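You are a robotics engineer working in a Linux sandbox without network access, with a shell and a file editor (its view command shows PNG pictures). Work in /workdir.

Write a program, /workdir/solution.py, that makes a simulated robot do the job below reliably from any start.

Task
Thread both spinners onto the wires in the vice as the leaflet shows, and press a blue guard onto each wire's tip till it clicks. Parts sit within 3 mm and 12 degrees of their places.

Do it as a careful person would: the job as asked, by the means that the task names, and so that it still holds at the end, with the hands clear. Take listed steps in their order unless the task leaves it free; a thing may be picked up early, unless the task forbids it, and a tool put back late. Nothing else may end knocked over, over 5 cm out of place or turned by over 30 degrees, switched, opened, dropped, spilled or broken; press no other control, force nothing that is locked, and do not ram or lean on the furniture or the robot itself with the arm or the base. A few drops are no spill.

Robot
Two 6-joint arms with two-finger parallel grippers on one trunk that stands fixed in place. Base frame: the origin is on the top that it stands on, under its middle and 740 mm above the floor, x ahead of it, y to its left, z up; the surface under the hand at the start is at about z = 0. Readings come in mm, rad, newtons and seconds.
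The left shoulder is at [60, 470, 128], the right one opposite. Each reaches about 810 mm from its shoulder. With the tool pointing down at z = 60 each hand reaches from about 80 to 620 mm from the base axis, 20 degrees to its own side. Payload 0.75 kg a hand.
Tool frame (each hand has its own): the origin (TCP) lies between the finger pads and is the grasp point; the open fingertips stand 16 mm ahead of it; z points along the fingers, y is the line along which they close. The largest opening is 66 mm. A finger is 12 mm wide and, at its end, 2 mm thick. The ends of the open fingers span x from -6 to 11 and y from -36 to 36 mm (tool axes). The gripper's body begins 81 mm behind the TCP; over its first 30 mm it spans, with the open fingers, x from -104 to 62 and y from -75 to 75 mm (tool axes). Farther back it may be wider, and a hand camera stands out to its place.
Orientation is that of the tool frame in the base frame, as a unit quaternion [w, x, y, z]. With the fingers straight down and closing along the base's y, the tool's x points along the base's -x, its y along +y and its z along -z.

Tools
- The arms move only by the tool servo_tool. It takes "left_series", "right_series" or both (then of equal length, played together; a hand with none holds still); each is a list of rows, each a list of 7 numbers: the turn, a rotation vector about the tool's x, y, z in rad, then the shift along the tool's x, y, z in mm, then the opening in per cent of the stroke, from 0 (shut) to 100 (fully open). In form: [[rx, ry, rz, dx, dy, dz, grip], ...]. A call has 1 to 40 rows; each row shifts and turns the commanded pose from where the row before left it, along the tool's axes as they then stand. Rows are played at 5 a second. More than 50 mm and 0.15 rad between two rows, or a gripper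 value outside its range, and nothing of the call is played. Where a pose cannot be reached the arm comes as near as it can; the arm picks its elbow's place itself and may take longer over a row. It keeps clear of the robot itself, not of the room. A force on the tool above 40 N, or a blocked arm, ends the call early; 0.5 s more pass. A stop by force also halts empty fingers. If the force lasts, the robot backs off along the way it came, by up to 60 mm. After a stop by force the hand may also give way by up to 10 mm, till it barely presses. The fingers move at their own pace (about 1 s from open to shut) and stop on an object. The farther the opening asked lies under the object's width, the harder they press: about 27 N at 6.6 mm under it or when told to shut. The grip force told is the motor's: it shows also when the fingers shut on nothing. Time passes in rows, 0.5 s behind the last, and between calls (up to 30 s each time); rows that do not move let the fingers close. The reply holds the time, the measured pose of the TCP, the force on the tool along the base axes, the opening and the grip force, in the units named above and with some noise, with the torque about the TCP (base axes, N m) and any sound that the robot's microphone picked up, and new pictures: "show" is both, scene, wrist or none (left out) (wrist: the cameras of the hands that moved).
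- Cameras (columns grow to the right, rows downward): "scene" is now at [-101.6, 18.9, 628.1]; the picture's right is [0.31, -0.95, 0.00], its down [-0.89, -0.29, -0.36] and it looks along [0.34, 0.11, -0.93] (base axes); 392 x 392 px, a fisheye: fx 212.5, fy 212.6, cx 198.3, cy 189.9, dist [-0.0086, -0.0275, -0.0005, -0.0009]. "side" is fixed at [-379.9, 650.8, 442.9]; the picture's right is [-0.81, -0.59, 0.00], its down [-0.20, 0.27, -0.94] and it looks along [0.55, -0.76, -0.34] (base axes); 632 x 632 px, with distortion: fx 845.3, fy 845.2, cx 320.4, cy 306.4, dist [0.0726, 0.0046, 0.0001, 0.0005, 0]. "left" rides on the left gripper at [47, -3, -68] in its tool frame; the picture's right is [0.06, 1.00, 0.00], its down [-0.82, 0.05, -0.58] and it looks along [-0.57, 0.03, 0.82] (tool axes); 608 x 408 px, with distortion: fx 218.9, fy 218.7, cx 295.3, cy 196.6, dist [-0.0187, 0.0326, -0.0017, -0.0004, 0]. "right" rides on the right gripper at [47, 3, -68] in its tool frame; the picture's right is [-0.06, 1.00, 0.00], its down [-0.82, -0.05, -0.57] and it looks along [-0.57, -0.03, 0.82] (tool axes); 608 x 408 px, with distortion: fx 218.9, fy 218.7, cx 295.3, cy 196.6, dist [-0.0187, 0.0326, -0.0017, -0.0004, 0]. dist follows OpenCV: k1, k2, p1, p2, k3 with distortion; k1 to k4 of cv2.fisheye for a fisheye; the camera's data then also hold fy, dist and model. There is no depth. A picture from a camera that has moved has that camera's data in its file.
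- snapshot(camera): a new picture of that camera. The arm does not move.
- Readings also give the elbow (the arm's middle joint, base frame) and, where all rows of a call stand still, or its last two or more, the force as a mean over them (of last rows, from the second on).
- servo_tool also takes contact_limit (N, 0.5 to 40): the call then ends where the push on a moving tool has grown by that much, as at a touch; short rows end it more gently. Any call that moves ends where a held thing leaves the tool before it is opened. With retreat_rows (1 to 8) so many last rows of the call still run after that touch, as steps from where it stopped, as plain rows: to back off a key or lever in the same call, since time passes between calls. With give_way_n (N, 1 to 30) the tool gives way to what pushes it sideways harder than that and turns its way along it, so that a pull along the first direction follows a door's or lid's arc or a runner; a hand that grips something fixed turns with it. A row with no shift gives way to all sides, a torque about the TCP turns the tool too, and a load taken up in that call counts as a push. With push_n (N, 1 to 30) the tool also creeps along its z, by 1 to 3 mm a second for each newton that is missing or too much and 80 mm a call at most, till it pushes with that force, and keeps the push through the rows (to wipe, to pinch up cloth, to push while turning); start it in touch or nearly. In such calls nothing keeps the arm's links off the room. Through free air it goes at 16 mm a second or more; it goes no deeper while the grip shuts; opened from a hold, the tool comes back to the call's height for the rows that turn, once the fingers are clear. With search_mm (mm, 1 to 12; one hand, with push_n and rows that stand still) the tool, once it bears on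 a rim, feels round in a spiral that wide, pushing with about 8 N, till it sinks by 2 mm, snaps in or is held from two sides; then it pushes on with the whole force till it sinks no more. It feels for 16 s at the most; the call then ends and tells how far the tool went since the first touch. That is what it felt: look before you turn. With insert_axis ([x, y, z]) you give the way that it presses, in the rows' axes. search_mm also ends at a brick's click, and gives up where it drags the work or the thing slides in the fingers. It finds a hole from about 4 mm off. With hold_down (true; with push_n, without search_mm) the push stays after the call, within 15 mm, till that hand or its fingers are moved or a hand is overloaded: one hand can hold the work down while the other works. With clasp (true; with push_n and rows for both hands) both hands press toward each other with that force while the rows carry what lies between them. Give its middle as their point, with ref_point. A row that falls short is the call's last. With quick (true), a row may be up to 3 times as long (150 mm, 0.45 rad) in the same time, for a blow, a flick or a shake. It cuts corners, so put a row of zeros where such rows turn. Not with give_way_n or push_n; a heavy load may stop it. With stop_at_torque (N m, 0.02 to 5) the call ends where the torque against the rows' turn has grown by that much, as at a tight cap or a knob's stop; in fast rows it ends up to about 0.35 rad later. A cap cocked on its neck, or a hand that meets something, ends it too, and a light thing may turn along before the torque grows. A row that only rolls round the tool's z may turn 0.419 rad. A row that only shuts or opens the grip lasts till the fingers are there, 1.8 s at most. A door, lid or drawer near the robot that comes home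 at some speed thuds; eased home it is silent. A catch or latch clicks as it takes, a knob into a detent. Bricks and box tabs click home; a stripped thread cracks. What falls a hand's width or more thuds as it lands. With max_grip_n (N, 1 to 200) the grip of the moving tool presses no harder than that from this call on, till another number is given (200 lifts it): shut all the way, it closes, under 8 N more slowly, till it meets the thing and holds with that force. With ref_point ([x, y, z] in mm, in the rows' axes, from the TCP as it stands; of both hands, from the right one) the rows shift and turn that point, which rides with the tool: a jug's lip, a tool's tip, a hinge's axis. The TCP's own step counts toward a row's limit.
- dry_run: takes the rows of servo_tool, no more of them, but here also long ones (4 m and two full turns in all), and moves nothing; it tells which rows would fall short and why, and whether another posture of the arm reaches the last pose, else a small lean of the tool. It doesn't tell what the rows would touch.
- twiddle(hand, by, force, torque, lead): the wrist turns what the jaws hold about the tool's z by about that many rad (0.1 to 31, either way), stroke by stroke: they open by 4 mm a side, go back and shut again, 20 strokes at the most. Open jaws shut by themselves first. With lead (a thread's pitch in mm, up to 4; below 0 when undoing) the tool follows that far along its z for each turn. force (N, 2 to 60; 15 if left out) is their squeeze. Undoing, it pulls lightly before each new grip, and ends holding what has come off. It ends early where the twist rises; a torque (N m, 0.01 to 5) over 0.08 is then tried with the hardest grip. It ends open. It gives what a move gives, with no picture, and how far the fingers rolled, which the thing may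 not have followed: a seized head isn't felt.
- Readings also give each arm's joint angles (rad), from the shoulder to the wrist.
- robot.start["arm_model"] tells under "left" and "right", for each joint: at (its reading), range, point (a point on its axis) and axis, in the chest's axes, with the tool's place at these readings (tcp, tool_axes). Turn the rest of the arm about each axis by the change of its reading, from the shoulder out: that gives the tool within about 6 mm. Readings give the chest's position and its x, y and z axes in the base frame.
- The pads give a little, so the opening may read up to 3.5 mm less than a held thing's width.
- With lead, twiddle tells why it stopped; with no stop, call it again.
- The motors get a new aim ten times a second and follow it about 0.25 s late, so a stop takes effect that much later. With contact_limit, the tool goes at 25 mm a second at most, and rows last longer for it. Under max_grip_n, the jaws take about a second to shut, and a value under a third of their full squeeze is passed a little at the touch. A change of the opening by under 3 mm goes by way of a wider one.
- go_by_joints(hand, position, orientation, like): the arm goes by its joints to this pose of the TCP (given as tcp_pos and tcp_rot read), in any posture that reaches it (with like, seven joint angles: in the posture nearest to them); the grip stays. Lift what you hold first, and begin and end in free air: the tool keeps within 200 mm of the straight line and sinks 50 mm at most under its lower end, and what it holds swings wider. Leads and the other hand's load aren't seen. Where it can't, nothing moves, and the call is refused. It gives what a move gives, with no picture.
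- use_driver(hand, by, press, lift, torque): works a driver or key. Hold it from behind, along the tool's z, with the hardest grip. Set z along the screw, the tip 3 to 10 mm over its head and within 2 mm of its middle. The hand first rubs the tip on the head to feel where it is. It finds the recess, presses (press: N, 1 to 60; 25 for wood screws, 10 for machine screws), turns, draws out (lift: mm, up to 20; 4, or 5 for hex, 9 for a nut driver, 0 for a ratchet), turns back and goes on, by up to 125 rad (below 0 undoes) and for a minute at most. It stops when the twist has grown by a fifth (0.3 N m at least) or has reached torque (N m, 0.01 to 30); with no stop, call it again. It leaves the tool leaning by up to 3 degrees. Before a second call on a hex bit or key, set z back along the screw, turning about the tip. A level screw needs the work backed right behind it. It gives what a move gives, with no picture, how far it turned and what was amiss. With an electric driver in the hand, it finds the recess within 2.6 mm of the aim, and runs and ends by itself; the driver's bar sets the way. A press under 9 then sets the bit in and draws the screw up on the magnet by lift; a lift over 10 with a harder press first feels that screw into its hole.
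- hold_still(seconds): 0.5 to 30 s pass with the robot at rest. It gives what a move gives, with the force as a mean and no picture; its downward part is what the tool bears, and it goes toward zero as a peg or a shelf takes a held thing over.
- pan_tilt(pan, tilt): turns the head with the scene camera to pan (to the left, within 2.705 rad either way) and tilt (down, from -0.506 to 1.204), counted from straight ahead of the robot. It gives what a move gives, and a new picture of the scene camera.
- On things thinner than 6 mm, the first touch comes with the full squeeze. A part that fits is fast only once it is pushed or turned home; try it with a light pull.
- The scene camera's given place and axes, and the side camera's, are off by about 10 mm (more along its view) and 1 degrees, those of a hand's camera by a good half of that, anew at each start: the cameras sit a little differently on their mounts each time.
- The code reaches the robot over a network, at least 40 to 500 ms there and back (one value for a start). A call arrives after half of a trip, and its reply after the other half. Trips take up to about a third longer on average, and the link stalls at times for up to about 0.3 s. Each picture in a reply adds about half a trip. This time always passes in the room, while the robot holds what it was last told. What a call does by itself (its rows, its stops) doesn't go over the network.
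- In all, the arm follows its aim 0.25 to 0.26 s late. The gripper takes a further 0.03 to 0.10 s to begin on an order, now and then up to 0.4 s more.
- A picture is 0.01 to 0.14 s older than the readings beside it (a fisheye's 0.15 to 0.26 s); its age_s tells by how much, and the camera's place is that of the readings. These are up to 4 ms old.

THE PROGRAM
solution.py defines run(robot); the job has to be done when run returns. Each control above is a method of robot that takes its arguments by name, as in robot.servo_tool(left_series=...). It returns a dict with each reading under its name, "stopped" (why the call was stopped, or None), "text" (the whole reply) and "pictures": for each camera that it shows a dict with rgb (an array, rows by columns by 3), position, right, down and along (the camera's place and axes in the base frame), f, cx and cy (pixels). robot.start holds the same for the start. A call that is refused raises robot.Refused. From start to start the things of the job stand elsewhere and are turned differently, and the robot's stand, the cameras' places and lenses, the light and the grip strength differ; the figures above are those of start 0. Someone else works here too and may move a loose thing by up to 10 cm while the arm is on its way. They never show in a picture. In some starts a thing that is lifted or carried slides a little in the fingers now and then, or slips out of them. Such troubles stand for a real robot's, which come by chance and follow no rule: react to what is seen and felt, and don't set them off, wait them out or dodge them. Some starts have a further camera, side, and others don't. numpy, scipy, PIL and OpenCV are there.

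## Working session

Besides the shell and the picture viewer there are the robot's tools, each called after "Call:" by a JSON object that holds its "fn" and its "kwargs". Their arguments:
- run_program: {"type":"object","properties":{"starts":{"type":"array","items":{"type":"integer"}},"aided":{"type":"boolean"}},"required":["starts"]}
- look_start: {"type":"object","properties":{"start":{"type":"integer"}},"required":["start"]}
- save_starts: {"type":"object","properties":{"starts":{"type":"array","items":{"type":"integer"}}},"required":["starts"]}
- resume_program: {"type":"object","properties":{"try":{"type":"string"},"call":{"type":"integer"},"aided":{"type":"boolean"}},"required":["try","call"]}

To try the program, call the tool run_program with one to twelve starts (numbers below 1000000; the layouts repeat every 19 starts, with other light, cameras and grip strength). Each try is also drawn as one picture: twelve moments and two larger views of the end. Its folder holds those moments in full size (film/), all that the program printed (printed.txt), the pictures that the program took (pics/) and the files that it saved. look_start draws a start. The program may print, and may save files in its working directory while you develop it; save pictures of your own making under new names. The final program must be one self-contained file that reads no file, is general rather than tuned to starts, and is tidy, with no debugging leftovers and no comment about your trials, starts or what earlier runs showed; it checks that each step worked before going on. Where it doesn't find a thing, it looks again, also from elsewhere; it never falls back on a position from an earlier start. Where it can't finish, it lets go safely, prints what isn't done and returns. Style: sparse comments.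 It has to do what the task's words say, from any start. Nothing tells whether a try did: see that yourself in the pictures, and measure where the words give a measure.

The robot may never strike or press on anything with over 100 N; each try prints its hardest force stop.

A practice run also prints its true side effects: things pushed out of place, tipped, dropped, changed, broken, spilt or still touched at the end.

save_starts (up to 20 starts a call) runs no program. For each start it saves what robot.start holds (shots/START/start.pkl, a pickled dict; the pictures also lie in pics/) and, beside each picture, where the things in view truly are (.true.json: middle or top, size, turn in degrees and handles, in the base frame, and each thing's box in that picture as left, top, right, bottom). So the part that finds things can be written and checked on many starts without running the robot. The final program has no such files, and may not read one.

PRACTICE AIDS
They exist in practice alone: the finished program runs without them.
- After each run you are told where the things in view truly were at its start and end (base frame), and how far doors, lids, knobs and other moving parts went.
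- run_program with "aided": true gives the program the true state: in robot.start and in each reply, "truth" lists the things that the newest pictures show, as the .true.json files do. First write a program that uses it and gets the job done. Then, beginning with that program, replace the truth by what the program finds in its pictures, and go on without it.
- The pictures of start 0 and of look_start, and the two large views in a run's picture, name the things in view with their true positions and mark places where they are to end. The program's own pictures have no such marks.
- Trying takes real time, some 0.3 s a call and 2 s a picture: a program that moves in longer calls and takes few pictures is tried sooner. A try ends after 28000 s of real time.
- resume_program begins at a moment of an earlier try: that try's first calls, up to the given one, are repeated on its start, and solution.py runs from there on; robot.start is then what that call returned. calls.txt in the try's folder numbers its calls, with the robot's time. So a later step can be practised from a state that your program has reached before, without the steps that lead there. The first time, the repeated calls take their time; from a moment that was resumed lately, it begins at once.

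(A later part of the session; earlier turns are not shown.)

```bash
cd /workdir; ls; wc -l src/* dev/*.py; cat dev/build.sh
```

```text
__pycache__
data
dev
pics
runs
shots
solution.py
src
start0
v
   49 src/a_geom.py
  150 src/b_view.py
   99 src/c_arm.py
  107 src/d_kit.py
   50 src/f_room.py
  178 src/g_hand.py
   65 src/h_survey.py
   18 dev/arm0.py
   61 dev/base.py
   36 dev/cal1.py
   35 dev/cal2.py
   32 dev/cal3.py
   28 dev/cal4.py
   45 dev/cam.py
   75 dev/collect.py
   23 dev/crops.py
    7 dev/crops2.py
   11 dev/ds.py
   18 dev/e1.py
   33 dev/e2.py
   32 dev/e3.py
   28 dev/e4.py
   20 dev/ebase.py
   17 dev/fake.py
   52 dev/fing.py
   12 dev/fr.py
   21 dev/h.py
   26 dev/leaf.py
   26 dev/logs.py
   14 dev/mont.py
   62 dev/shape.py
   22 dev/spy.py
   18 dev/surv.py
   12 dev/t1.py
   16 dev/t2.py
 1498 total
#!/bin/bash
# build.sh [extra dev files...]: solution.py = src/* + extras
cd /workdir; cat src/*.py "$@" > solution.py; python3 -m py_compile solution.py
```

```bash
cd /workdir; cat src/a_geom.py src/b_view.py src/c_arm.py
```

```text
"""Thread two fishing spinners on the wires of the vice and cap them with the blue guards."""
import cv2
import numpy as np
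from scipy.optimize import least_squares
from scipy.spatial.transform import Rotation

EX, EY, EZ = np.eye(3)
DEG = np.pi / 180


def rot(v):
    return cv2.Rodrigues(np.asarray(v, float))[0]


def rotvec(R):
    return Rotation.from_matrix(R).as_rotvec()


def unit(v):
    v = np.asarray(v, float)
    return v / (np.linalg.norm(v, axis=-1, keepdims=True) + 1e-12)


def frame(R=np.eye(3), p=(0, 0, 0)):
    T = np.eye(4)
    T[:3, :3], T[:3, 3] = R, p
    return T


def inverse(T):
    return frame(T[:3, :3].T, -T[:3, :3].T @ T[:3, 3])


def carry(T, points):
    return np.asarray(points, float) @ T[:3, :3].T + T[:3, 3]


def nudge(T, d):
    """T shifted by d[:3] and turned about its own origin by d[3:], both in the outer axes."""
    return frame(rot(d[3:6]) @ T[:3, :3], T[:3, 3] + d[:3])


def gap(A, B):
    return np.r_[A[:3, 3] - B[:3, 3], rotvec(A[:3, :3] @ B[:3, :3].T)]


def tool_axes(heading, lean):
    """Tool pointing down with its camera toward `heading`; a positive lean lifts the camera's side."""
    return rot(EZ * heading) @ rot(-EY * lean) @ np.diag([1.0, -1.0, -1.0])


class View:
    """A picture with its lens and the camera's pose T in the kit's frame."""

    def __init__(self, picture, T):
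        self.rgb = cv2.GaussianBlur(np.asarray(picture['rgb'], np.float32), (0, 0), 0.5)
        self.size = np.array(self.rgb.shape[1::-1])
        self.f = np.array([picture['f'], picture.get('fy', picture['f'])])
        self.c = np.array([picture['cx'], picture['cy']])
        self.dist = np.array(picture.get('dist', np.zeros(5)), float)
        self.fisheye = picture.get('model') == 'fisheye'
        self.T = T
        self.hidden = np.zeros(self.rgb.shape[:2], np.uint8)

    @property
    def eye(self):
        return self.T[:3, 3]

    def local(self, points):
        return (np.asarray(points, float) - self.eye) @ self.T[:3, :3]

    def project(self, points):
        P, k = self.local(points), self.dist
        if self.fisheye:
            r = np.hypot(P[..., 0], P[..., 1]) + 1e-9
            a = np.arctan2(r, P[..., 2])
            return P[..., :2] * (a * np.polyval([*k[3::-1], 1], a * a) / r)[..., None] * self.f + self.c
        z = np.maximum(P[..., 2], np.hypot(P[..., 0], P[..., 1]) / 2.5 + 1e-6)
        x, y = P[..., 0] / z, P[..., 1] / z
        r2 = x * x + y * y
        g = 1 + r2 * (k[0] + r2 * (k[1] + r2 * k[4]))
        return np.stack([x * g + 2 * k[2] * x * y + k[3] * (r2 + 2 * x * x),
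                         y * g + 2 * k[3] * x * y + k[2] * (r2 + 2 * y * y)], -1) * self.f + self.c

    def rays(self, pixels):
        K = np.array([[self.f[0], 0, self.c[0]], [0, self.f[1], self.c[1]], [0, 0, 1]])
        uv = np.asarray(pixels, float).reshape(-1, 1, 2)
        if self.fisheye:
            n = cv2.fisheye.undistortPoints(uv, K, self.dist)
        else:
            n = cv2.undistortPointsIter(uv, K, self.dist, None, None, (cv2.TERM_CRITERIA_COUNT, 20, 0))
        return unit(np.c_[n[:, 0], np.ones(len(n))]) @ self.T[:3, :3].T

    def on_level(self, pixels, z):
        d = self.rays(pixels)
        return self.eye + d * ((z - self.eye[2]) / np.minimum(d[:, 2], -1e-3))[:, None]

    def shows(self, pixels, margin=3):
        uv = np.asarray(pixels)
        i = np.clip(np.round(uv), 0, self.size - 1).astype(int)
        return np.all((uv >= margin) & (uv <= self.size - 1 - margin), -1) & (self.hidden[i[..., 1], i[..., 0]] == 0)

    def hull(self, vertices):
        """Indices of the vertices that make up the outline of a convex body, clockwise in the picture."""
        P = self.local(vertices)
        return cv2.convexHull((P[:, :2] / np.maximum(P[:, 2:], 1)).astype(np.float32), returnPoints=False)[:, 0]

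    def paint(self, mask, vertices, margin=0):
        ring = vertices[self.hull(vertices)]
        ring = np.linspace(ring, np.roll(ring, -1, 0), 6, endpoint=False, axis=1).reshape(-1, 3)
        polygon = [np.round(self.project(ring) * 16).astype(np.int32)]
        cv2.fillPoly(mask, polygon, 1, shift=4)
        if margin:
            cv2.polylines(mask, polygon, True, 1, 2 * margin, shift=4)
        return mask


def sample(image, pixels):
    uv = np.asarray(pixels, np.float32)
    flat = uv.reshape(-1, uv.shape[-2], 2) if uv.ndim > 2 else uv[None]
    out = cv2.remap(image, flat, None, cv2.INTER_LINEAR, borderMode=cv2.BORDER_REPLICATE)
    return out.reshape(uv.shape[:-1] + image.shape[2:])


def camera_frame(picture):
    axes = np.array([picture['right'], picture['down'], picture['along']], float).T
    return frame(Rotation.from_matrix(axes).as_matrix(), picture['position'])


def ramp(x, low, high):
    return np.clip((x - low) / (high - low), 0, 1)


def outline(view, vertices, spacing=2.0):
    """Points and tangents along the outline of a convex body."""
    ring = vertices[view.hull(vertices)]
    ring = np.vstack([ring, ring[:1]])
    along = np.r_[0, np.cumsum(np.linalg.norm(np.diff(view.project(ring), axis=0), axis=1) + 1e-6)]
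    at = np.linspace(0, along[-1], int(np.clip(along[-1] / spacing, 8, 300)), endpoint=False)
    i = np.searchsorted(along, at, 'right') - 1
    side = ring[i + 1] - ring[i]
    return ring[i] + side * ((at - along[i]) / (along[i + 1] - along[i]))[:, None], unit(side)


def line(a, b, spacing):
    count = int(np.linalg.norm(np.subtract(b, a)) / spacing) + 1
    points = np.linspace(a, b, 2 * count + 1)[1::2]
    return points, np.tile(unit(np.subtract(b, a)), (count, 1))


class Edges:
    """Steps in a picture across outline points (inside on the tangent's right), rated by cue(inner, outer)."""

    def __init__(self, view, points, tangents, cue, reach, weight=1.0):
        uv = view.project(points)
        seen = view.shows(uv)
        self.points, uv = points[seen], uv[seen]
        self.count, self.weight, self.uv = len(uv), weight, uv
        if not self.count:
            return
        along = unit(view.project(self.points + 0.05 * tangents[seen]) - uv)
        self.normal = along[:, ::-1] * [1, -1]
        self.slope = np.einsum('nij,nj->ni', view.project(self.points[:, None] + 0.05 * np.eye(3)) - uv[:, None],
                               self.normal) / 0.05
        steps = np.arange(-reach - 2, reach + 2.1, 0.5)
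        across = uv[:, None] + steps[:, None] * self.normal[:, None]
        colour = sum(sample(view.rgb, across + k * along[:, None]) for k in (-0.8, 0, 0.8)) / 3
        rise = np.linalg.norm(colour[:, 2:] - colour[:, :-2], axis=-1)[:, 2:-2]
        before, here, after = rise[:, :-2], rise[:, 1:-1], rise[:, 2:]
        peak = (here > before) & (here >= after) & view.shows(across[:, 4:-4], 2)
        self.offset = steps[4:-4] + 0.25 * (before - after) / np.minimum(before + after - 2 * here, -1e-6) * peak
        inner, outer = np.log(colour[:, :-8] + 12), np.log(colour[:, 8:] + 12)
        sharp = here / (np.linalg.norm(colour[:, 4:-4], axis=-1) + 40)
        self.strength = peak * ramp(sharp, 0.015, 0.09) * cue(inner, outer)
        best = np.argsort(-self.strength, axis=1)[:, :6]
        self.offset, self.strength = (np.take_along_axis(a, best, 1) for a in (self.offset, self.strength))

    def motion(self, centre):
        """Change of the offsets when the points shift, and turn about the centre."""
        return np.hstack([self.slope, np.cross(self.points - centre, self.slope)])


def settle(groups, rates, start, stiffness, widths):
    """Step that lays the outlines on their edges, against a prior that is `start` away; also its information and fit."""
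    J = np.vstack(rates)
    offset, strength = np.vstack([g.offset for g in groups]), np.vstack([g.strength for g in groups])
    weight = np.concatenate([np.full(g.count, g.weight) for g in groups])
    step = np.zeros(J.shape[1])
    for width in widths:
        near = strength * np.exp(-0.5 * ((offset - (J @ step)[:, None]) / width) ** 2)
        total = near.sum(1)
        w = weight * total / (total + 0.15) / (1.5 * width) ** 2
        information = J.T @ (J * w[:, None])
        step = np.linalg.solve(information + stiffness, J.T @ (w * (near * offset).sum(1) / (total + 1e-9)) + stiffness @ start)
    return step, information, near.max(1)


def narrowing(reach):
    return np.geomspace(max(reach / 2, 0.8), max(reach / 8, 0.7), 7)


UPPER, FOREARM, HAND = np.array([59.55, 0, 300]), 300, 200
LOW = np.array([-2.6, -1.2, 0.4, -2.9, 0.25, -2.97])
HIGH = np.array([2.6, 1.17, 2.9, 2.9, 2.13, 2.97])
OPEN, PAD_X, FINGERTIP = 66.0, 3.0, 15.2


def spin(axis, angle):
    c, s = np.cos(angle), np.sin(angle)
    i, j = (axis + 1) % 3, (axis + 2) % 3
    R = np.zeros(np.shape(angle) + (3, 3))
    R[..., axis, axis], R[..., i, i], R[..., j, j], R[..., j, i], R[..., i, j] = 1, c, c, s, -s
    return R


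def links(q):
    """Axes of the six links and the places of elbow, wrist and TCP from the shoulder, for one posture or many."""
    axes = [spin(2, q[..., 0])]
    for j, axis in enumerate((1, 1, 2, 1, 2), 1):
        axes.append(axes[-1] @ spin(axis, q[..., j]))
    elbow = axes[1] @ UPPER
    wrist = elbow + FOREARM * axes[2][..., 2]
    return axes, elbow, wrist, wrist + HAND * axes[5][..., 2]


def forward(q):
    axes, _, _, tcp = links(q)
    return frame(axes[5], tcp)


def jacobian(q):
    axes, elbow, wrist, tcp = links(q)
    turn = np.array([R[:, axis] for R, axis in zip(axes, (2, 1, 1, 2, 1, 2))])
    lever = tcp - np.array([0 * tcp, 0 * tcp, elbow, wrist, wrist, wrist])
    return np.vstack([np.cross(turn, lever).T, turn.T])


def backward(T):
    """The elbow-up posture for a pose of the TCP from the shoulder; None if it is out of reach."""
    w = T[:3, 3] - HAND * T[:3, 2]
    reach, upper, crank = np.linalg.norm(w), np.linalg.norm(UPPER), np.arctan2(UPPER[0], UPPER[2])
    if not 100 < reach < upper + FOREARM - 1:
        return None
    pan = np.arctan2(w[1], w[0])
    lift = np.arctan2(np.hypot(*w[:2]), w[2]) - np.arccos((upper ** 2 + reach ** 2 - FOREARM ** 2) / (2 * upper * reach))
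    bend = np.pi - np.arccos((upper ** 2 + FOREARM ** 2 - reach ** 2) / (2 * upper * FOREARM))
    R = (spin(2, pan) @ spin(1, lift + bend)).T @ T[:3, :3]
    return np.array([pan, lift - crank, bend + crank, np.arctan2(R[1, 2], R[0, 2]),
                     np.arccos(np.clip(R[2, 2], -1, 1)), np.arctan2(R[2, 1], -R[2, 0])])


def hand_balls(opening):
    """Spheres (x, y, z, radius) that cover the gripper, in its tool frame."""
    balls = [[0, 0, -92, 22], [-8, 0, -118, 38], [-50, 0, -118, 22], [-85, 0, -113, 32], [52, 0, -80, 17],
             [30, 0, -110, 25], [0, 0, -160, 40], [0, 0, -200, 42]]
    for side in (-1, 1):
        balls += [[0, side * y, -90, 21] for y in (30, 62)]
        balls += [[x, side * (opening / 2 + y), z, r] for x, y, z, r in (
            (0, 1.3, 13.2, 2), (3.3, 1.3, 13.2, 2), (6.6, 1.3, 13.2, 2), (-0.5, 3, 7, 4), (6.5, 3, 7, 4),
            (-2.5, 5, -1, 5.5), (7, 5, -1, 5.5), (-5, 8, -12, 8), (7, 8, -12, 8), (0, 14, -30, 19),
            (0, 22, -50, 27), (0, 22, -72, 24))]
    return np.array(balls, float)


def stride(postures, pace=1.0):
    """Postures along straight lines in joint space, no farther apart than a row may go."""
    out = [postures[0]]
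    for a, b in zip(postures, postures[1:]):
        axes, _, _, tcp = links(np.linspace(a, b, 9))
        turn = np.linalg.norm(np.diff(axes[5], axis=0), axis=(1, 2)).max() / np.sqrt(2)
        need = 8 * max(np.linalg.norm(np.diff(tcp, axis=0), axis=1).max() / 44, turn / 0.135)
        out += list(np.linspace(a, b, int(max(need, np.abs(b - a).max() / 0.16) / pace) + 2)[1:])
    return np.array(out)


def finger(side, opening):
    """Corners of a finger's tapering end, and of the block at its root."""
    tip = np.array([[8.3, 0, 0], [-1.6, 0, 0], [-1.6, 1.7, 0], [8.3, 1.7, 0]]) + FINGERTIP * EZ
    taper = np.array([[0.2, 0.1, -1], [-0.36, 0.1, -1], [-0.36, 0.44, -1], [0.2, 0.44, -1]])
    root = [(x, y, z) for x in (-26, 20) for y, z in ((4, -33), (36, -38), (4, -62), (50, -62))]
    return [(np.array(p) + [0, opening / 2, 0]) * [1, side, 1] for p in (np.vstack([tip, tip + 62 * taper]), root)]


def fit_mount(view, mount):
    """The camera's pose on the gripper, from the outline of the open fingers."""
    sides = []
    for side in (-1, 1):
        c = finger(side, OPEN)[0]
        for a, b in ((c[3] + (c[7] - c[3]) * 0.5, c[3]), (c[0], c[1]), (c[1], c[1] + (c[5] - c[1]) * 0.5)):
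            points, tangents = line(a + unit(b - a), b - unit(b - a), 0.8)
            sides.append((points, -side * tangents))
    view.T = mount
    for reach in (40, 30, 16, 8, 4, 3):
        edges = Edges(view, *map(np.vstack, zip(*sides)), dark_to_light, reach)
        step, _, fit = settle([edges], [-edges.motion(view.eye)], gap(mount, view.T),
                              np.diag(np.array([4, 4, 4, 0.004, 0.004, 0.004]) ** -2.0), narrowing(reach))
        view.T = nudge(view.T, step)
    return view.T, fit.mean()
```

```bash
cd /workdir; cat src/d_kit.py src/f_room.py
```

```text
BOARD, BOARD_TOP = np.array([104.6, 309.7]), 9
VICE, VICE_TOP = np.array([[-84.6, -84.5], [-15.6, 84.5]]), 37.4
PEGS = np.array([(u, v) for u in (-29, 23, 75) for v in (-200, -140, 140, 200)] + [(23, -260), (23, 260), (75, 260)], float)
BEAD_Z = 22


def lathe(profile, count=24):
    """Vertices of a body turned about z from (radius, height) pairs."""
    a = np.arange(count) * 2 * np.pi / count
    return np.vstack([np.c_[r * np.cos(a), r * np.sin(a), np.full(count, z)] for r, z in profile])


BEAD = lathe([(np.sqrt(6.35 ** 2 - z * z), z) for z in np.linspace(-5, 5, 9)])
COLLAR = lathe([(12, 39.5), (12, 45)], 32)
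COLLET = lathe([(9, 40), (9, 54), (5.5, 64.5)])
WIRES = {'long': np.array([-50, 50, 190.5]), 'short': np.array([-50, -50, 171.0])}


def warmth(c):
    return c[..., 0] - c[..., 2]


def any_step(inner, outer):
    return ramp(np.linalg.norm(inner - outer, axis=-1), 0.08, 0.35)


def wood_to_bench(inner, outer):
    return ramp(warmth(inner) - warmth(outer), 0.1, 0.3) * ramp(outer[..., 2] - inner[..., 2], -0.3, -0.1)


def top_to_side(inner, outer):
    return ramp(inner[..., 0] - outer[..., 0], 0.1, 0.3) * ramp(warmth(inner), 0.35, 0.55)


def vice_to_wood(inner, outer):
    return ramp(outer[..., 0] - inner[..., 0], 0.3, 0.6) * ramp(warmth(outer) - warmth(inner), 0.0, 0.2)


def dark_to_light(inner, outer):
    return ramp((outer - inner).mean(-1), 0.15, 0.5) * ramp(inner.mean(-1), 4.7, 4.3)


def tinted(channel):
    def cue(inner, outer):
        step = inner - outer
        return ramp(step[..., channel] - step.mean(-1), 0.04, 0.15)
    return cue


def top_sides(view, low, high, z):
    """The four top edges of a box, each with whether the side below it faces the camera."""
    corners = np.array([[low[0], low[1], z], [low[0], high[1], z], [high[0], high[1], z], [high[0], low[1], z]], float)
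    for a, b in zip(corners, np.roll(corners, -1, 0)):
        yield a, b, np.cross(EZ, b - a) @ (view.eye - a) > 0


def landmarks(view, reach, beads):
    groups = []
    for a, b, facing in top_sides(view, -BOARD, BOARD, BOARD_TOP):
        groups.append(Edges(view, *line(a, b, 4), top_to_side if facing else wood_to_bench, reach, 0.5 if facing else 1))
    for a, b, facing in top_sides(view, *VICE, VICE_TOP):
        if not facing:
            groups.append(Edges(view, *line(a + 4 * unit(b - a), b - 4 * unit(b - a), 3), vice_to_wood, reach))
        elif reach > 8:
            groups.append(Edges(view, *line(a - 28 * EZ, b - 28 * EZ, 3), vice_to_wood, reach))
    for channel, tip in enumerate(WIRES.values()):
        groups.append(Edges(view, *outline(view, COLLAR + tip * [1, 1, 0]), tinted(channel), reach))
    if reach < 8:
        groups += [Edges(view, *outline(view, BEAD + place), any_step, reach) for place in beads]
    return [g for g in groups if g.count]


def locate(view, stiffness, reaches, beads=()):
    """Correct the camera's pose by the kit's edges; gives the information gained and the number of matches."""
    guess, information, matched = view.T, np.zeros((6, 6)), 0
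    for reach in reaches:
        groups = landmarks(view, reach, beads)
        if groups:
            step, information, fit = settle(groups, [-g.motion(view.eye) for g in groups], gap(guess, view.T),
                                            stiffness, narrowing(reach))
            view.T, matched = nudge(view.T, step), fit.sum()
    return information, matched


def find_kit(picture):
    """The robot's base frame as seen from the kit, by the head camera; None if the board doesn't show."""
    view, cell, best, found = View(picture, camera_frame(picture)), 5, 0.4, None
    u, v = np.mgrid[-150:151:cell, -355:356:cell]
    pattern = np.where((abs(u) < BOARD[0]) & (abs(v) < BOARD[1]), 1, -1).astype(np.float32)
    pattern[(u > VICE[0, 0]) & (u < VICE[1, 0]) & (abs(v) < VICE[1, 1])] = -1.5
    u, v = np.mgrid[-330:331:cell, -600:601:cell]
    for yaw in np.arange(-24, 25, 2) * DEG:
        trial = frame(rot(EZ * yaw), [280, 0, 0])
        colour = np.log(sample(view.rgb, view.project(carry(trial, np.dstack([u, v, 0 * u + BOARD_TOP])))) + 12)
        match = cv2.matchTemplate(warmth(colour) + 0.5 * colour[..., 0], pattern, cv2.TM_CCOEFF_NORMED)
        _, score, _, (j, i) = cv2.minMaxLoc(match)
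        if score > best:
            best, found = score, trial @ frame(p=[u[i, j] + 150, v[i, j] + 355, 0])
    if found is None:
        return None
    head = view.T
    view.T = inverse(found) @ head
    locate(view, np.diag(np.array([12, 12, 12, 0.02, 0.02, 0.03]) ** -2.0), (10, 5, 3))
    kit = head @ inverse(view.T)
    return inverse(frame(rot(EZ * rotvec(kit[:3, :3])[2]), kit[:3, 3] * [1, 1, 0]))


def to_rods(points, a, b, radius):
    """Distance from each point to the nearest of some capsules."""
    d = b - a
    length = (d * d).sum(-1) + 1e-9
    along = points @ d.T - (a * d).sum(-1)
    t = np.clip(along / length, 0, 1)
    square = (points * points).sum(-1)[..., None] - 2 * points @ a.T + (a * a).sum(-1) - t * (2 * along - t * length)
    return (np.sqrt(np.maximum(square, 0)) - radius).min(-1)


def to_box(points, low, high):
    return np.linalg.norm(points - np.clip(points, low, high), axis=-1)


def floor_at(point):
    if np.all((point[:2] > VICE[0]) & (point[:2] < VICE[1])):
        return VICE_TOP + 1
    return BOARD_TOP if np.all(np.abs(point[:2]) < BOARD) else 0


class Room:
    """What the arms must keep clear of, in the kit's frame."""

    def __init__(self, base, parts):
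        self.base, self.parts = base, parts
        self.leaflet = np.array([190.0, 0.0])

    def rods(self, skip):
        rods = [([u, v, 9], [u, v, 18], 4.5) for u, v in PEGS]
        for tip in WIRES.values():
            rods += [([*tip[:2], 38], [*tip[:2], 56], 10.5), ([*tip[:2], 60], tip - EZ, 1.2)]
        mast = ((0, 0, 0), (0, 0, 42), 48), ((0, 0, 40), (0, 0, 95), 38), ((0, 0, 90), (-110, 0, 600), 22)
        columns = [((60, y, 0), (60, y, 115), 62) for y in (-470, 470)]
        rods += [(carry(self.base, a), carry(self.base, b), r) for a, b, r in (*mast, *columns)]
        rods += [rod for part in self.parts if part.T is not None and part is not skip for rod in part.rods()]
        return [np.array(column, float) for column in zip(*rods)]

    def distance(self, points, skip=None):
        u, v, z = np.moveaxis(points, -1, 0)
        x, y, _ = np.moveaxis(carry(inverse(self.base), points), -1, 0)
        ahead = self.leaflet[0] + self.leaflet[1] * v - u
        boxes = (([*-BOARD, -9], [*BOARD, BOARD_TOP]), ([*VICE[0], 0], [*VICE[1], VICE_TOP + 1]),
                 ([185, -620, 0], [500, -262, 100]), ([185, 232, 0], [500, 620, 85]),
                 ([50, -620, 0], [175, -465, 40]), ([55, 445, 0], [175, 620, 40]))
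        return np.min([z, v + 600, 480 - u, 640 - z, to_rods(points, *self.rods(skip)),
                       *(to_box(points, *box) for box in boxes),
                       np.max([0.89 * ahead + 0.45 * z, z - 270, v - 220, -245 - v], 0),
                       np.maximum(np.hypot(x - 60, abs(y) - 470) - 108, z - 25)], 0)
```

```bash
cd /workdir; cat src/g_hand.py src/h_survey.py dev/surv.py dev/spy.py dev/h.py dev/logs.py
```

```text
class Trouble(Exception):
    """A step that didn't work and has to be planned anew."""


class Hand:
    """One arm with its gripper and camera; it learns the arm's errors from every picture of the kit."""

    def __init__(self, robot, name, room):
        self.robot, self.name, self.room = robot, name, room
        s = 1 if name == 'right' else -1
        self.sign, self.shoulder = np.array([s, 1, 1, s, 1, s]), np.array([60, -470 * s, 128.0])
        self.root = room.base @ frame(p=self.shoulder)
        self.errors = np.zeros(18)
        self.doubt = np.diag(np.r_[15, 15, 2, 0.005, 0.006, 0.015, 0.01, 0.007, 0.008, 0.03, 0.03, 0.04,
                                   0.5, 0.5, 0.7, 0.004, 0.004, 0.004] ** 2)
        self.mount = inverse(self.read(robot.start)) @ camera_frame(robot.start['pictures'][name])
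        self.rest = backward(frame(tool_axes(np.pi, 0), [210, 100 * s, 140]))
        self.aim, self.in_step = self.q, False
        self.opening, self.load, self.other = OPEN, None, None

    def read(self, reply):
        w, x, y, z = reply[self.name + '_tcp_rot']
        T = frame(Rotation.from_quat([x, y, z, w]).as_matrix(), reply[self.name + '_tcp_pos'])
        q = np.delete(reply[self.name + '_joint angles'], 2) * self.sign
        weight = 1 / np.array([0.06] * 3 + [0.0008] * 3)
        miss = gap(frame(p=-self.shoulder) @ T, forward(q)) * weight
        self.q = q + np.linalg.lstsq(np.vstack([jacobian(q) * weight[:, None], np.eye(6) / 0.0004]),
                                     np.r_[miss, np.zeros(6)], rcond=None)[0]
        self.width = reply[self.name + '_width']
        return T

    def pose(self, q=None, errors=None):
        q, e = self.q if q is None else q, self.errors if errors is None else errors
        return nudge(self.root, e[:6]) @ forward(q + e[6:12]) @ nudge(np.eye(4), e[12:])

    def posture(self, T):
        e = self.errors
        q = backward(inverse(nudge(self.root, e[:6])) @ T @ inverse(nudge(np.eye(4), e[12:])))
        if q is not None and all(np.all((a > LOW) & (a < HIGH)) for a in (q, q - e[6:12])):
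            return q - e[6:12]
        return None

    def balls(self, postures, opening=None):
        """Centres and radii of spheres that cover the gripper, what it holds, and the arm."""
        axes, elbow, wrist, tcp = links(np.atleast_2d(postures) + self.errors[6:12])
        balls = hand_balls(opening or (self.width if self.load else self.opening))
        if self.load:
            balls = np.vstack([balls, self.load.balls()])
        t = np.linspace(0, 1, 7)[:, None]
        centres = np.concatenate([tcp[:, None] + balls[:, :3] @ axes[5].transpose(0, 2, 1),
                                  elbow[:, None] * (1 - t) + wrist[:, None] * t,
                                  (axes[1] @ (280 * EZ))[:, None] * t[4:]], 1)
        return carry(nudge(self.root, self.errors[:6]), centres), np.r_[balls[:, 3], [36] * 10]

    def clearance(self, postures, opening=None, skip=None, alone=False):
        """Free room round the arm at each posture; the bulky parts count as nearer than the fingers."""
        centres, radii = self.balls(postures, opening)
        radii = radii + 3 * (radii > 15)
        free = (self.room.distance(centres, skip or self.load) - radii).min(1)
        if not alone:
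            theirs, sizes = self.other.balls(self.other.q)
            free = np.minimum(free, (to_rods(centres, theirs[0], theirs[0], sizes) - radii).min(1))
        folded = np.linalg.norm(centres[:, 3, None] - centres[:, -10:-4], axis=-1).min(1) < 55
        return np.where(folded, -1, free)

    def look(self, picture, q=None):
        """The picture as a view placed by the kit's edges; the arm's errors are learnt on the way."""
        q = self.q if q is None else q
        guess = self.pose(q) @ self.mount
        rates = np.array([gap(self.pose(q, self.errors + 1e-5 * e) @ self.mount, guess) for e in np.eye(18)]).T / 1e-5
        spread = rates @ self.doubt @ rates.T + np.diag(np.array([0.6] * 3 + [0.0025] * 3) ** 2)
        view = self.view(picture, guess)
        blur = np.sqrt(np.trace(spread[:3, :3])) + 220 * np.sqrt(np.trace(spread[3:, 3:]))
        reaches = [r for r in (44, 30, 16, 8) if r < 2.5 * blur] + [4, 3]
        beads = [p.T[:3, 3] for p in self.room.parts if p.on_peg]
        information, view.matched = locate(view, np.linalg.inv(spread), reaches, beads)
        if view.matched > 30:
            gain = self.doubt @ rates.T
            self.errors = self.errors + gain @ np.linalg.solve(spread, gap(view.T, guess))
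            self.doubt = self.doubt - gain @ np.linalg.solve(np.eye(6) + information @ spread, information) @ gain.T
        view.tool = view.T @ inverse(self.mount)
        return view

    def view(self, picture, T):
        view = View(picture, T)
        for side in (-1, 1):
            for piece in finger(side, self.width):
                view.paint(view.hidden, carry(T @ inverse(self.mount), piece), 2)
        return view

    def snap(self):
        reply = self.robot.snapshot(camera=self.name)
        return self.look(reply['pictures'][self.name])

    def play(self, postures, show=False, wait=0, **options):
        """Command the postures one to a row; gives the last reply."""
        poses = [forward(q) for q in (self.aim, *postures)]
        steps = [inverse(a) @ b for a, b in zip(poses, poses[1:])] + [np.eye(4)] * (wait + show)
        rows = [[*rotvec(T[:3, :3]).tolist(), *T[:3, 3].tolist(), float(100 * self.opening / OPEN)] for T in steps]
        while rows:
            last = {'show': 'wrist'} if show and len(rows) <= 40 else {}
            reply = self.robot.servo_tool(**{self.name + '_series': rows[:40]}, **last, **options)
            rows = rows[40:]
            self.read(reply)
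            self.other.read(reply)
            if reply['stopped']:
                self.aim, self.in_step = self.q, False
                raise Trouble(reply['stopped'])
        self.aim = postures[-1] if len(postures) else self.aim
        return reply

    def resync(self):
        """Make the commanded pose known again, by ordering the arm to where it is."""
        T = forward(self.aim)
        x, y, z, w = Rotation.from_matrix(T[:3, :3]).as_quat().tolist()
        self.read(self.robot.go_by_joints(hand=self.name, position=(T[:3, 3] + self.shoulder).tolist(),
                                          orientation=[w, x, y, z], like=np.insert(self.aim * self.sign, 2, 0).tolist()))
        self.in_step = True

    def lifted(self, q, height=250):
        T = self.pose(q)
        for rise in np.linspace(max(height - T[2, 3], 0), 0, 8):
            above = self.posture(frame(p=rise * EZ) @ T)
            if above is not None:
                return above
        return q

    def route(self, start, goal, margin, tries):
        """Postures that lead from start to goal through free air; None if none are found."""
        ends = self.clearance([start, goal])

        def free(way):
            path = stride(way, 0.35)
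            tcp = links(path)[3]
            room = np.minimum(*(e - 1.5 + 0.2 * np.linalg.norm(tcp - p, axis=1) for e, p in zip(ends, tcp[[0, -1]])))
            return np.all(self.clearance(path) >= np.minimum(margin, room))

        a, b = self.lifted(start), self.lifted(goal)
        low_a, low_b = (self.lifted(q, self.pose(q)[2, 3] + 50) for q in (start, goal))
        ways = [[], [low_b], [low_a], [low_a, low_b], [b], [a], [a, b], [a, self.rest, b]]
        rng = np.random.default_rng(0)
        for _ in range(tries):
            spread = rng.uniform(0.2, 1) * np.array([0.5, 0.5, 0.5, 0.6, 0.5, 1])
            via = [np.clip(q + rng.normal(0, spread) - [0, 0.2, -0.1, 0, 0, 0], LOW, HIGH) for q in (a, (a + b) / 2, b)]
            ways.append([[a, low_a][rng.integers(2)], *[via[1:2], via[::2]][rng.integers(2)], [b, low_b][rng.integers(2)]])
        return next(([start, *way, goal] for way in ways if free([start, *way, goal])), None)

    def travel(self, goal, show=False, margin=18):
        if not self.in_step:
            self.resync()
        start = self.aim - sag(self.aim)
        way = self.route(start, goal, margin, 0)
        if way is None and not self.other.parked():
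            self.other.park()
        way = way or self.route(start, goal, margin, 40) or self.route(start, goal, margin / 2, 150)
        if way is None:
            raise Trouble('no free way for the %s arm' % self.name)
        reply = self.play([q + sag(q) for q in stride(way)[1:]], show)
        return self.look(reply['pictures'][self.name]) if show else reply

    def parked(self):
        return np.abs(self.q - self.rest).max() < 0.1

    def park(self):
        if not self.in_step:
            self.resync()
        start = self.aim - sag(self.aim)
        way = self.route(start, self.rest, 18, 40) or self.route(start, self.rest, 8, 150)
        if way is None:
            raise Trouble('no free way for the %s arm' % self.name)
        self.play([q + sag(q) for q in stride(way)[1:]])


def sag(q):
    """What a command needs on top of a posture to bear the arm's weight."""
    return np.array([0, -3.4e-5 * np.hypot(*links(q)[2][:2]), -0.009, 0, 0, 0])


def calibrate(hand):
    """Look at the kit from three postures, to learn the camera's mount and the arm's errors."""
    side, shots = np.sign(hand.shoulder[1]), []
    for u, v, heading, lean in ((-60, 230, 180, 0), (-60, 110, 180 - 50 * side, 5), (-20, 200, 180 + 50 * side, -5)):
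        for back in np.linspace(0, 1, 6):
            place = np.array([u, side * v, 260.0])
            goal = hand.posture(frame(tool_axes(heading * DEG, lean * DEG), place + back * (hand.pose(hand.rest)[:3, 3] - place)))
            if goal is not None and hand.clearance(goal)[0] > 35:
                hand.travel(goal, margin=35)
                shots.append((hand.play([], show=True)['pictures'][hand.name], hand.q))
                break
    bright = dict(shots[0][0], rgb=np.max([picture['rgb'] for picture, _ in shots], 0))
    hand.mount, fit = fit_mount(View(bright, hand.mount), hand.mount)
    views = [hand.look(*shot) for shot in shots]
    return fit > 0.5 and min(view.matched for view in views) > 80


def sight(view, points):
    """How well a view shows things at these points, from 0 to 1."""
    ray = view.eye - points
    distance = np.linalg.norm(ray, axis=-1)
    over_vice = np.zeros(len(points), bool)
    for z in (20, VICE_TOP + 3):
        passing = points + ray * (np.maximum(z - points[:, 2], 0) / ray[:, 2])[:, None]
        over_vice |= np.all((passing[:, :2] > VICE[0] - 5) & (passing[:, :2] < VICE[1] + 5), 1) & (points[:, 2] < VICE_TOP)
    seen = np.all([view.shows(view.project(points + d), 8) for d in 12 * np.array([EX, -EX, EY, -EY])], 0)
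    return seen * ~over_vice * ramp(distance, 380, 230) * ramp(ray[:, 2] / distance, 0.5, 0.8)


def plan_survey(hands, picture, points, rng, least, most):
    """Postures whose pictures together show the points several times over."""
    options = []
    for hand in hands:
        probe = hand.view(picture, hand.mount)
        for _ in range(250):
            place = points[rng.integers(len(points))] * [1, 1, 0] + rng.normal(0, [70, 70, 0]) + rng.uniform(110, 230) * EZ
            toward = hand.root[:3, 3] - place
            heading = np.arctan2(toward[1], toward[0]) + rng.uniform(-1.6, 1.6)
            q = hand.posture(frame(tool_axes(heading, rng.uniform(0, 0.45)), place))
            if q is not None and q[2] > 0.6 and hand.clearance(q, alone=True)[0] > 25:
                probe.T = hand.pose(q) @ hand.mount
                options.append((hand, q, sight(probe, points)))
    chosen, covered = [], np.zeros(len(points))
    while options and len(chosen) < most:
        gains = [(shown * 0.4 ** covered).mean() for _, _, shown in options]
        if max(gains) < least:
            break
        hand, q, shown = options.pop(int(np.argmax(gains)))
        chosen.append((hand, q))
        covered += shown
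    return chosen


def survey(hands, picture, points, rng, least=0.012, most=18):
    chosen, views = plan_survey(hands, picture, points, rng, least, most), []
    for hand in hands:
        todo = [q for h, q in chosen if h is hand]
        while todo:
            q = todo.pop(int(np.argmin([np.abs(q - hand.q) @ [3, 3, 3, 1, 1, 1] for q in todo])))
            if hand.clearance(q)[0] < 25:
                hand.other.park()
            views.append(hand.travel(q, show=True))
    return views


def run(robot):
    robot = Spy(robot)
    base = find_kit(robot.pan_tilt(pan=0, tilt=1.15)['pictures']['scene'])
    room = Room(base, [])
    hands = [Hand(robot, name, room) for name in ('right', 'left')]
    hands[0].other, hands[1].other = hands[::-1]
    for hand in hands:
        hand.aim = hand.q + sag(hand.q); hand.resync()
    for hand in hands: hand.park()
    for hand in hands:
        ok = calibrate(hand); print(ok, np.round(hand.errors[:12] * ([1] * 3 + [1e3] * 9)))
    u, v = np.mgrid[-170:190:20, -380:381:20].reshape(2, -1)
    pts = np.array([[a, b, floor_at(np.array([a, b])) + 8] for a, b in zip(u, v)], float); pts = pts[pts[:, 2] < 30]
    views = survey(hands, robot.start['pictures']['left'], pts, np.random.default_rng(0))
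    print([int(v.matched) for v in views], robot.start['t'])
    pickle.dump([(v.T, v.tool, int(v.rgb.sum())) for v in views], open('views.pkl', 'wb'))


import os, pickle, time


class Spy:
    def __init__(self, robot):
        self.robot, self.Refused, self.start = robot, robot.Refused, robot.start
        self.file = open('log.pkl', 'wb'); self.n = 0; self.note = {}
        self.keep('start', {}, robot.start)

    def keep(self, name, kw, r):
        r = dict(r); pics = {}
        for c, p in r.get('pictures', {}).items():
            pics[c] = dict(p, rgb=None, sum=int(np.asarray(p['rgb'], np.int64).sum()))
        r['pictures'] = pics
        pickle.dump(dict(r, name=name, kw=kw, n=self.n, note=dict(self.note)), self.file); self.file.flush(); self.n += 1

    def __getattr__(self, name):
        def call(**kw):
            r = getattr(self.robot, name)(**kw); self.keep(name, kw, r); return r
        return call
import sys,glob,os,pickle,time
sys.path.insert(0,'/workdir/dev')
from logs import *
for f in sorted(glob.glob('/workdir/src/*.py')): exec(compile(open(f).read(),f,'exec'),globals())
np.set_printoptions(precision=2,suppress=True,linewidth=170)
CS=(3,4,8,9,12,13,14,16)
def kit0(L):
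    X0=[t['centre'][0] for t in L[0]['truth'] if t['name']=='white bead'][0]; return frame(p=[X0-23,-51,0])
def crop(im,c,r):
    im=cv2.copyMakeBorder(im,2*r,2*r,2*r,2*r,0); x,y=np.clip(np.round(c).astype(int),-r,np.array(im.shape[1::-1])-3*r)+2*r; return im[y-r:y+r,x-r:x+r]
def views(): return pickle.load(open('/workdir/data/views.pkl','rb'))
def mkview(d):
    v=View(pic(d['pic']),d['T'])
    for side in (-1,1):
        for P in finger(side,d['w']): v.paint(v.hidden,carry(v.T@inverse(d['M']),P),2)
    return v
def aim(v,p,half=16,n=128,up=None):
    """perspective-free patch looking at p, z up"""
    z=unit(p-v.eye); x=unit(np.cross(z,EZ if up is None else up)); y=np.cross(z,x); g=np.linspace(-half,half,n)
    uv=v.project(p+g[None,:,None]*x+g[:,None,None]*y).astype(np.float32)
    return np.clip(cv2.remap(v.rgb,uv,None,cv2.INTER_CUBIC),0,255).astype(np.uint8)
import pickle,glob,os,cv2,numpy as np
def load(d,rgb=True):
    """replies of a try, with the pictures filled in from pics/"""
    d=d if '/' in d else '/workdir/runs/'+d
    out=[];f=open(d+'/log.pkl','rb')
    while True:
        try: out.append(pickle.load(f))
        except EOFError: break
    if rgb:
        idx=d+'/index.pkl'
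        if os.path.exists(idx): ix=pickle.load(open(idx,'rb'))
        else:
            ix={int(cv2.imread(p).astype(np.int64).sum()):os.path.basename(p) for p in glob.glob(d+'/pics/*.png')}; pickle.dump(ix,open(idx,'wb'))
        for r in out:
            for c,p in r.get('pictures',{}).items():
                p['file']=d+'/pics/'+ix[p['sum']] if p['sum'] in ix else None
    return out
def pic(p): return dict(p,rgb=cv2.imread(p['file'])[:,:,::-1].copy())
def mont(ims,cols,sc=1,out='/workdir/v/a.png',labels=None):
    ims=[cv2.resize(np.ascontiguousarray(i[:,:,::-1]) if i.ndim==3 else cv2.cvtColor(i,cv2.COLOR_GRAY2BGR),None,fx=sc,fy=sc,interpolation=cv2.INTER_CUBIC if sc>=1 else cv2.INTER_AREA) if sc!=1 else (np.ascontiguousarray(i[:,:,::-1]) if i.ndim==3 else cv2.cvtColor(i,cv2.COLOR_GRAY2BGR)) for i in ims]
    for i,l in zip(ims,labels or []): cv2.putText(i,str(l),(3,12),0,.42,(255,255,255),1)
    H=max(i.shape[0] for i in ims); W=max(i.shape[1] for i in ims)
    ims=[cv2.copyMakeBorder(i,0,H-i.shape[0],0,W-i.shape[1],0) for i in ims]
    while len(ims)%cols: ims.append(ims[0]*0)
    cv2.imwrite(out,np.vstack([np.hstack(ims[i:i+cols]) for i in range(0,len(ims),cols)]))
def first(r): return pic(list(r['pictures'].values())[0])
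```

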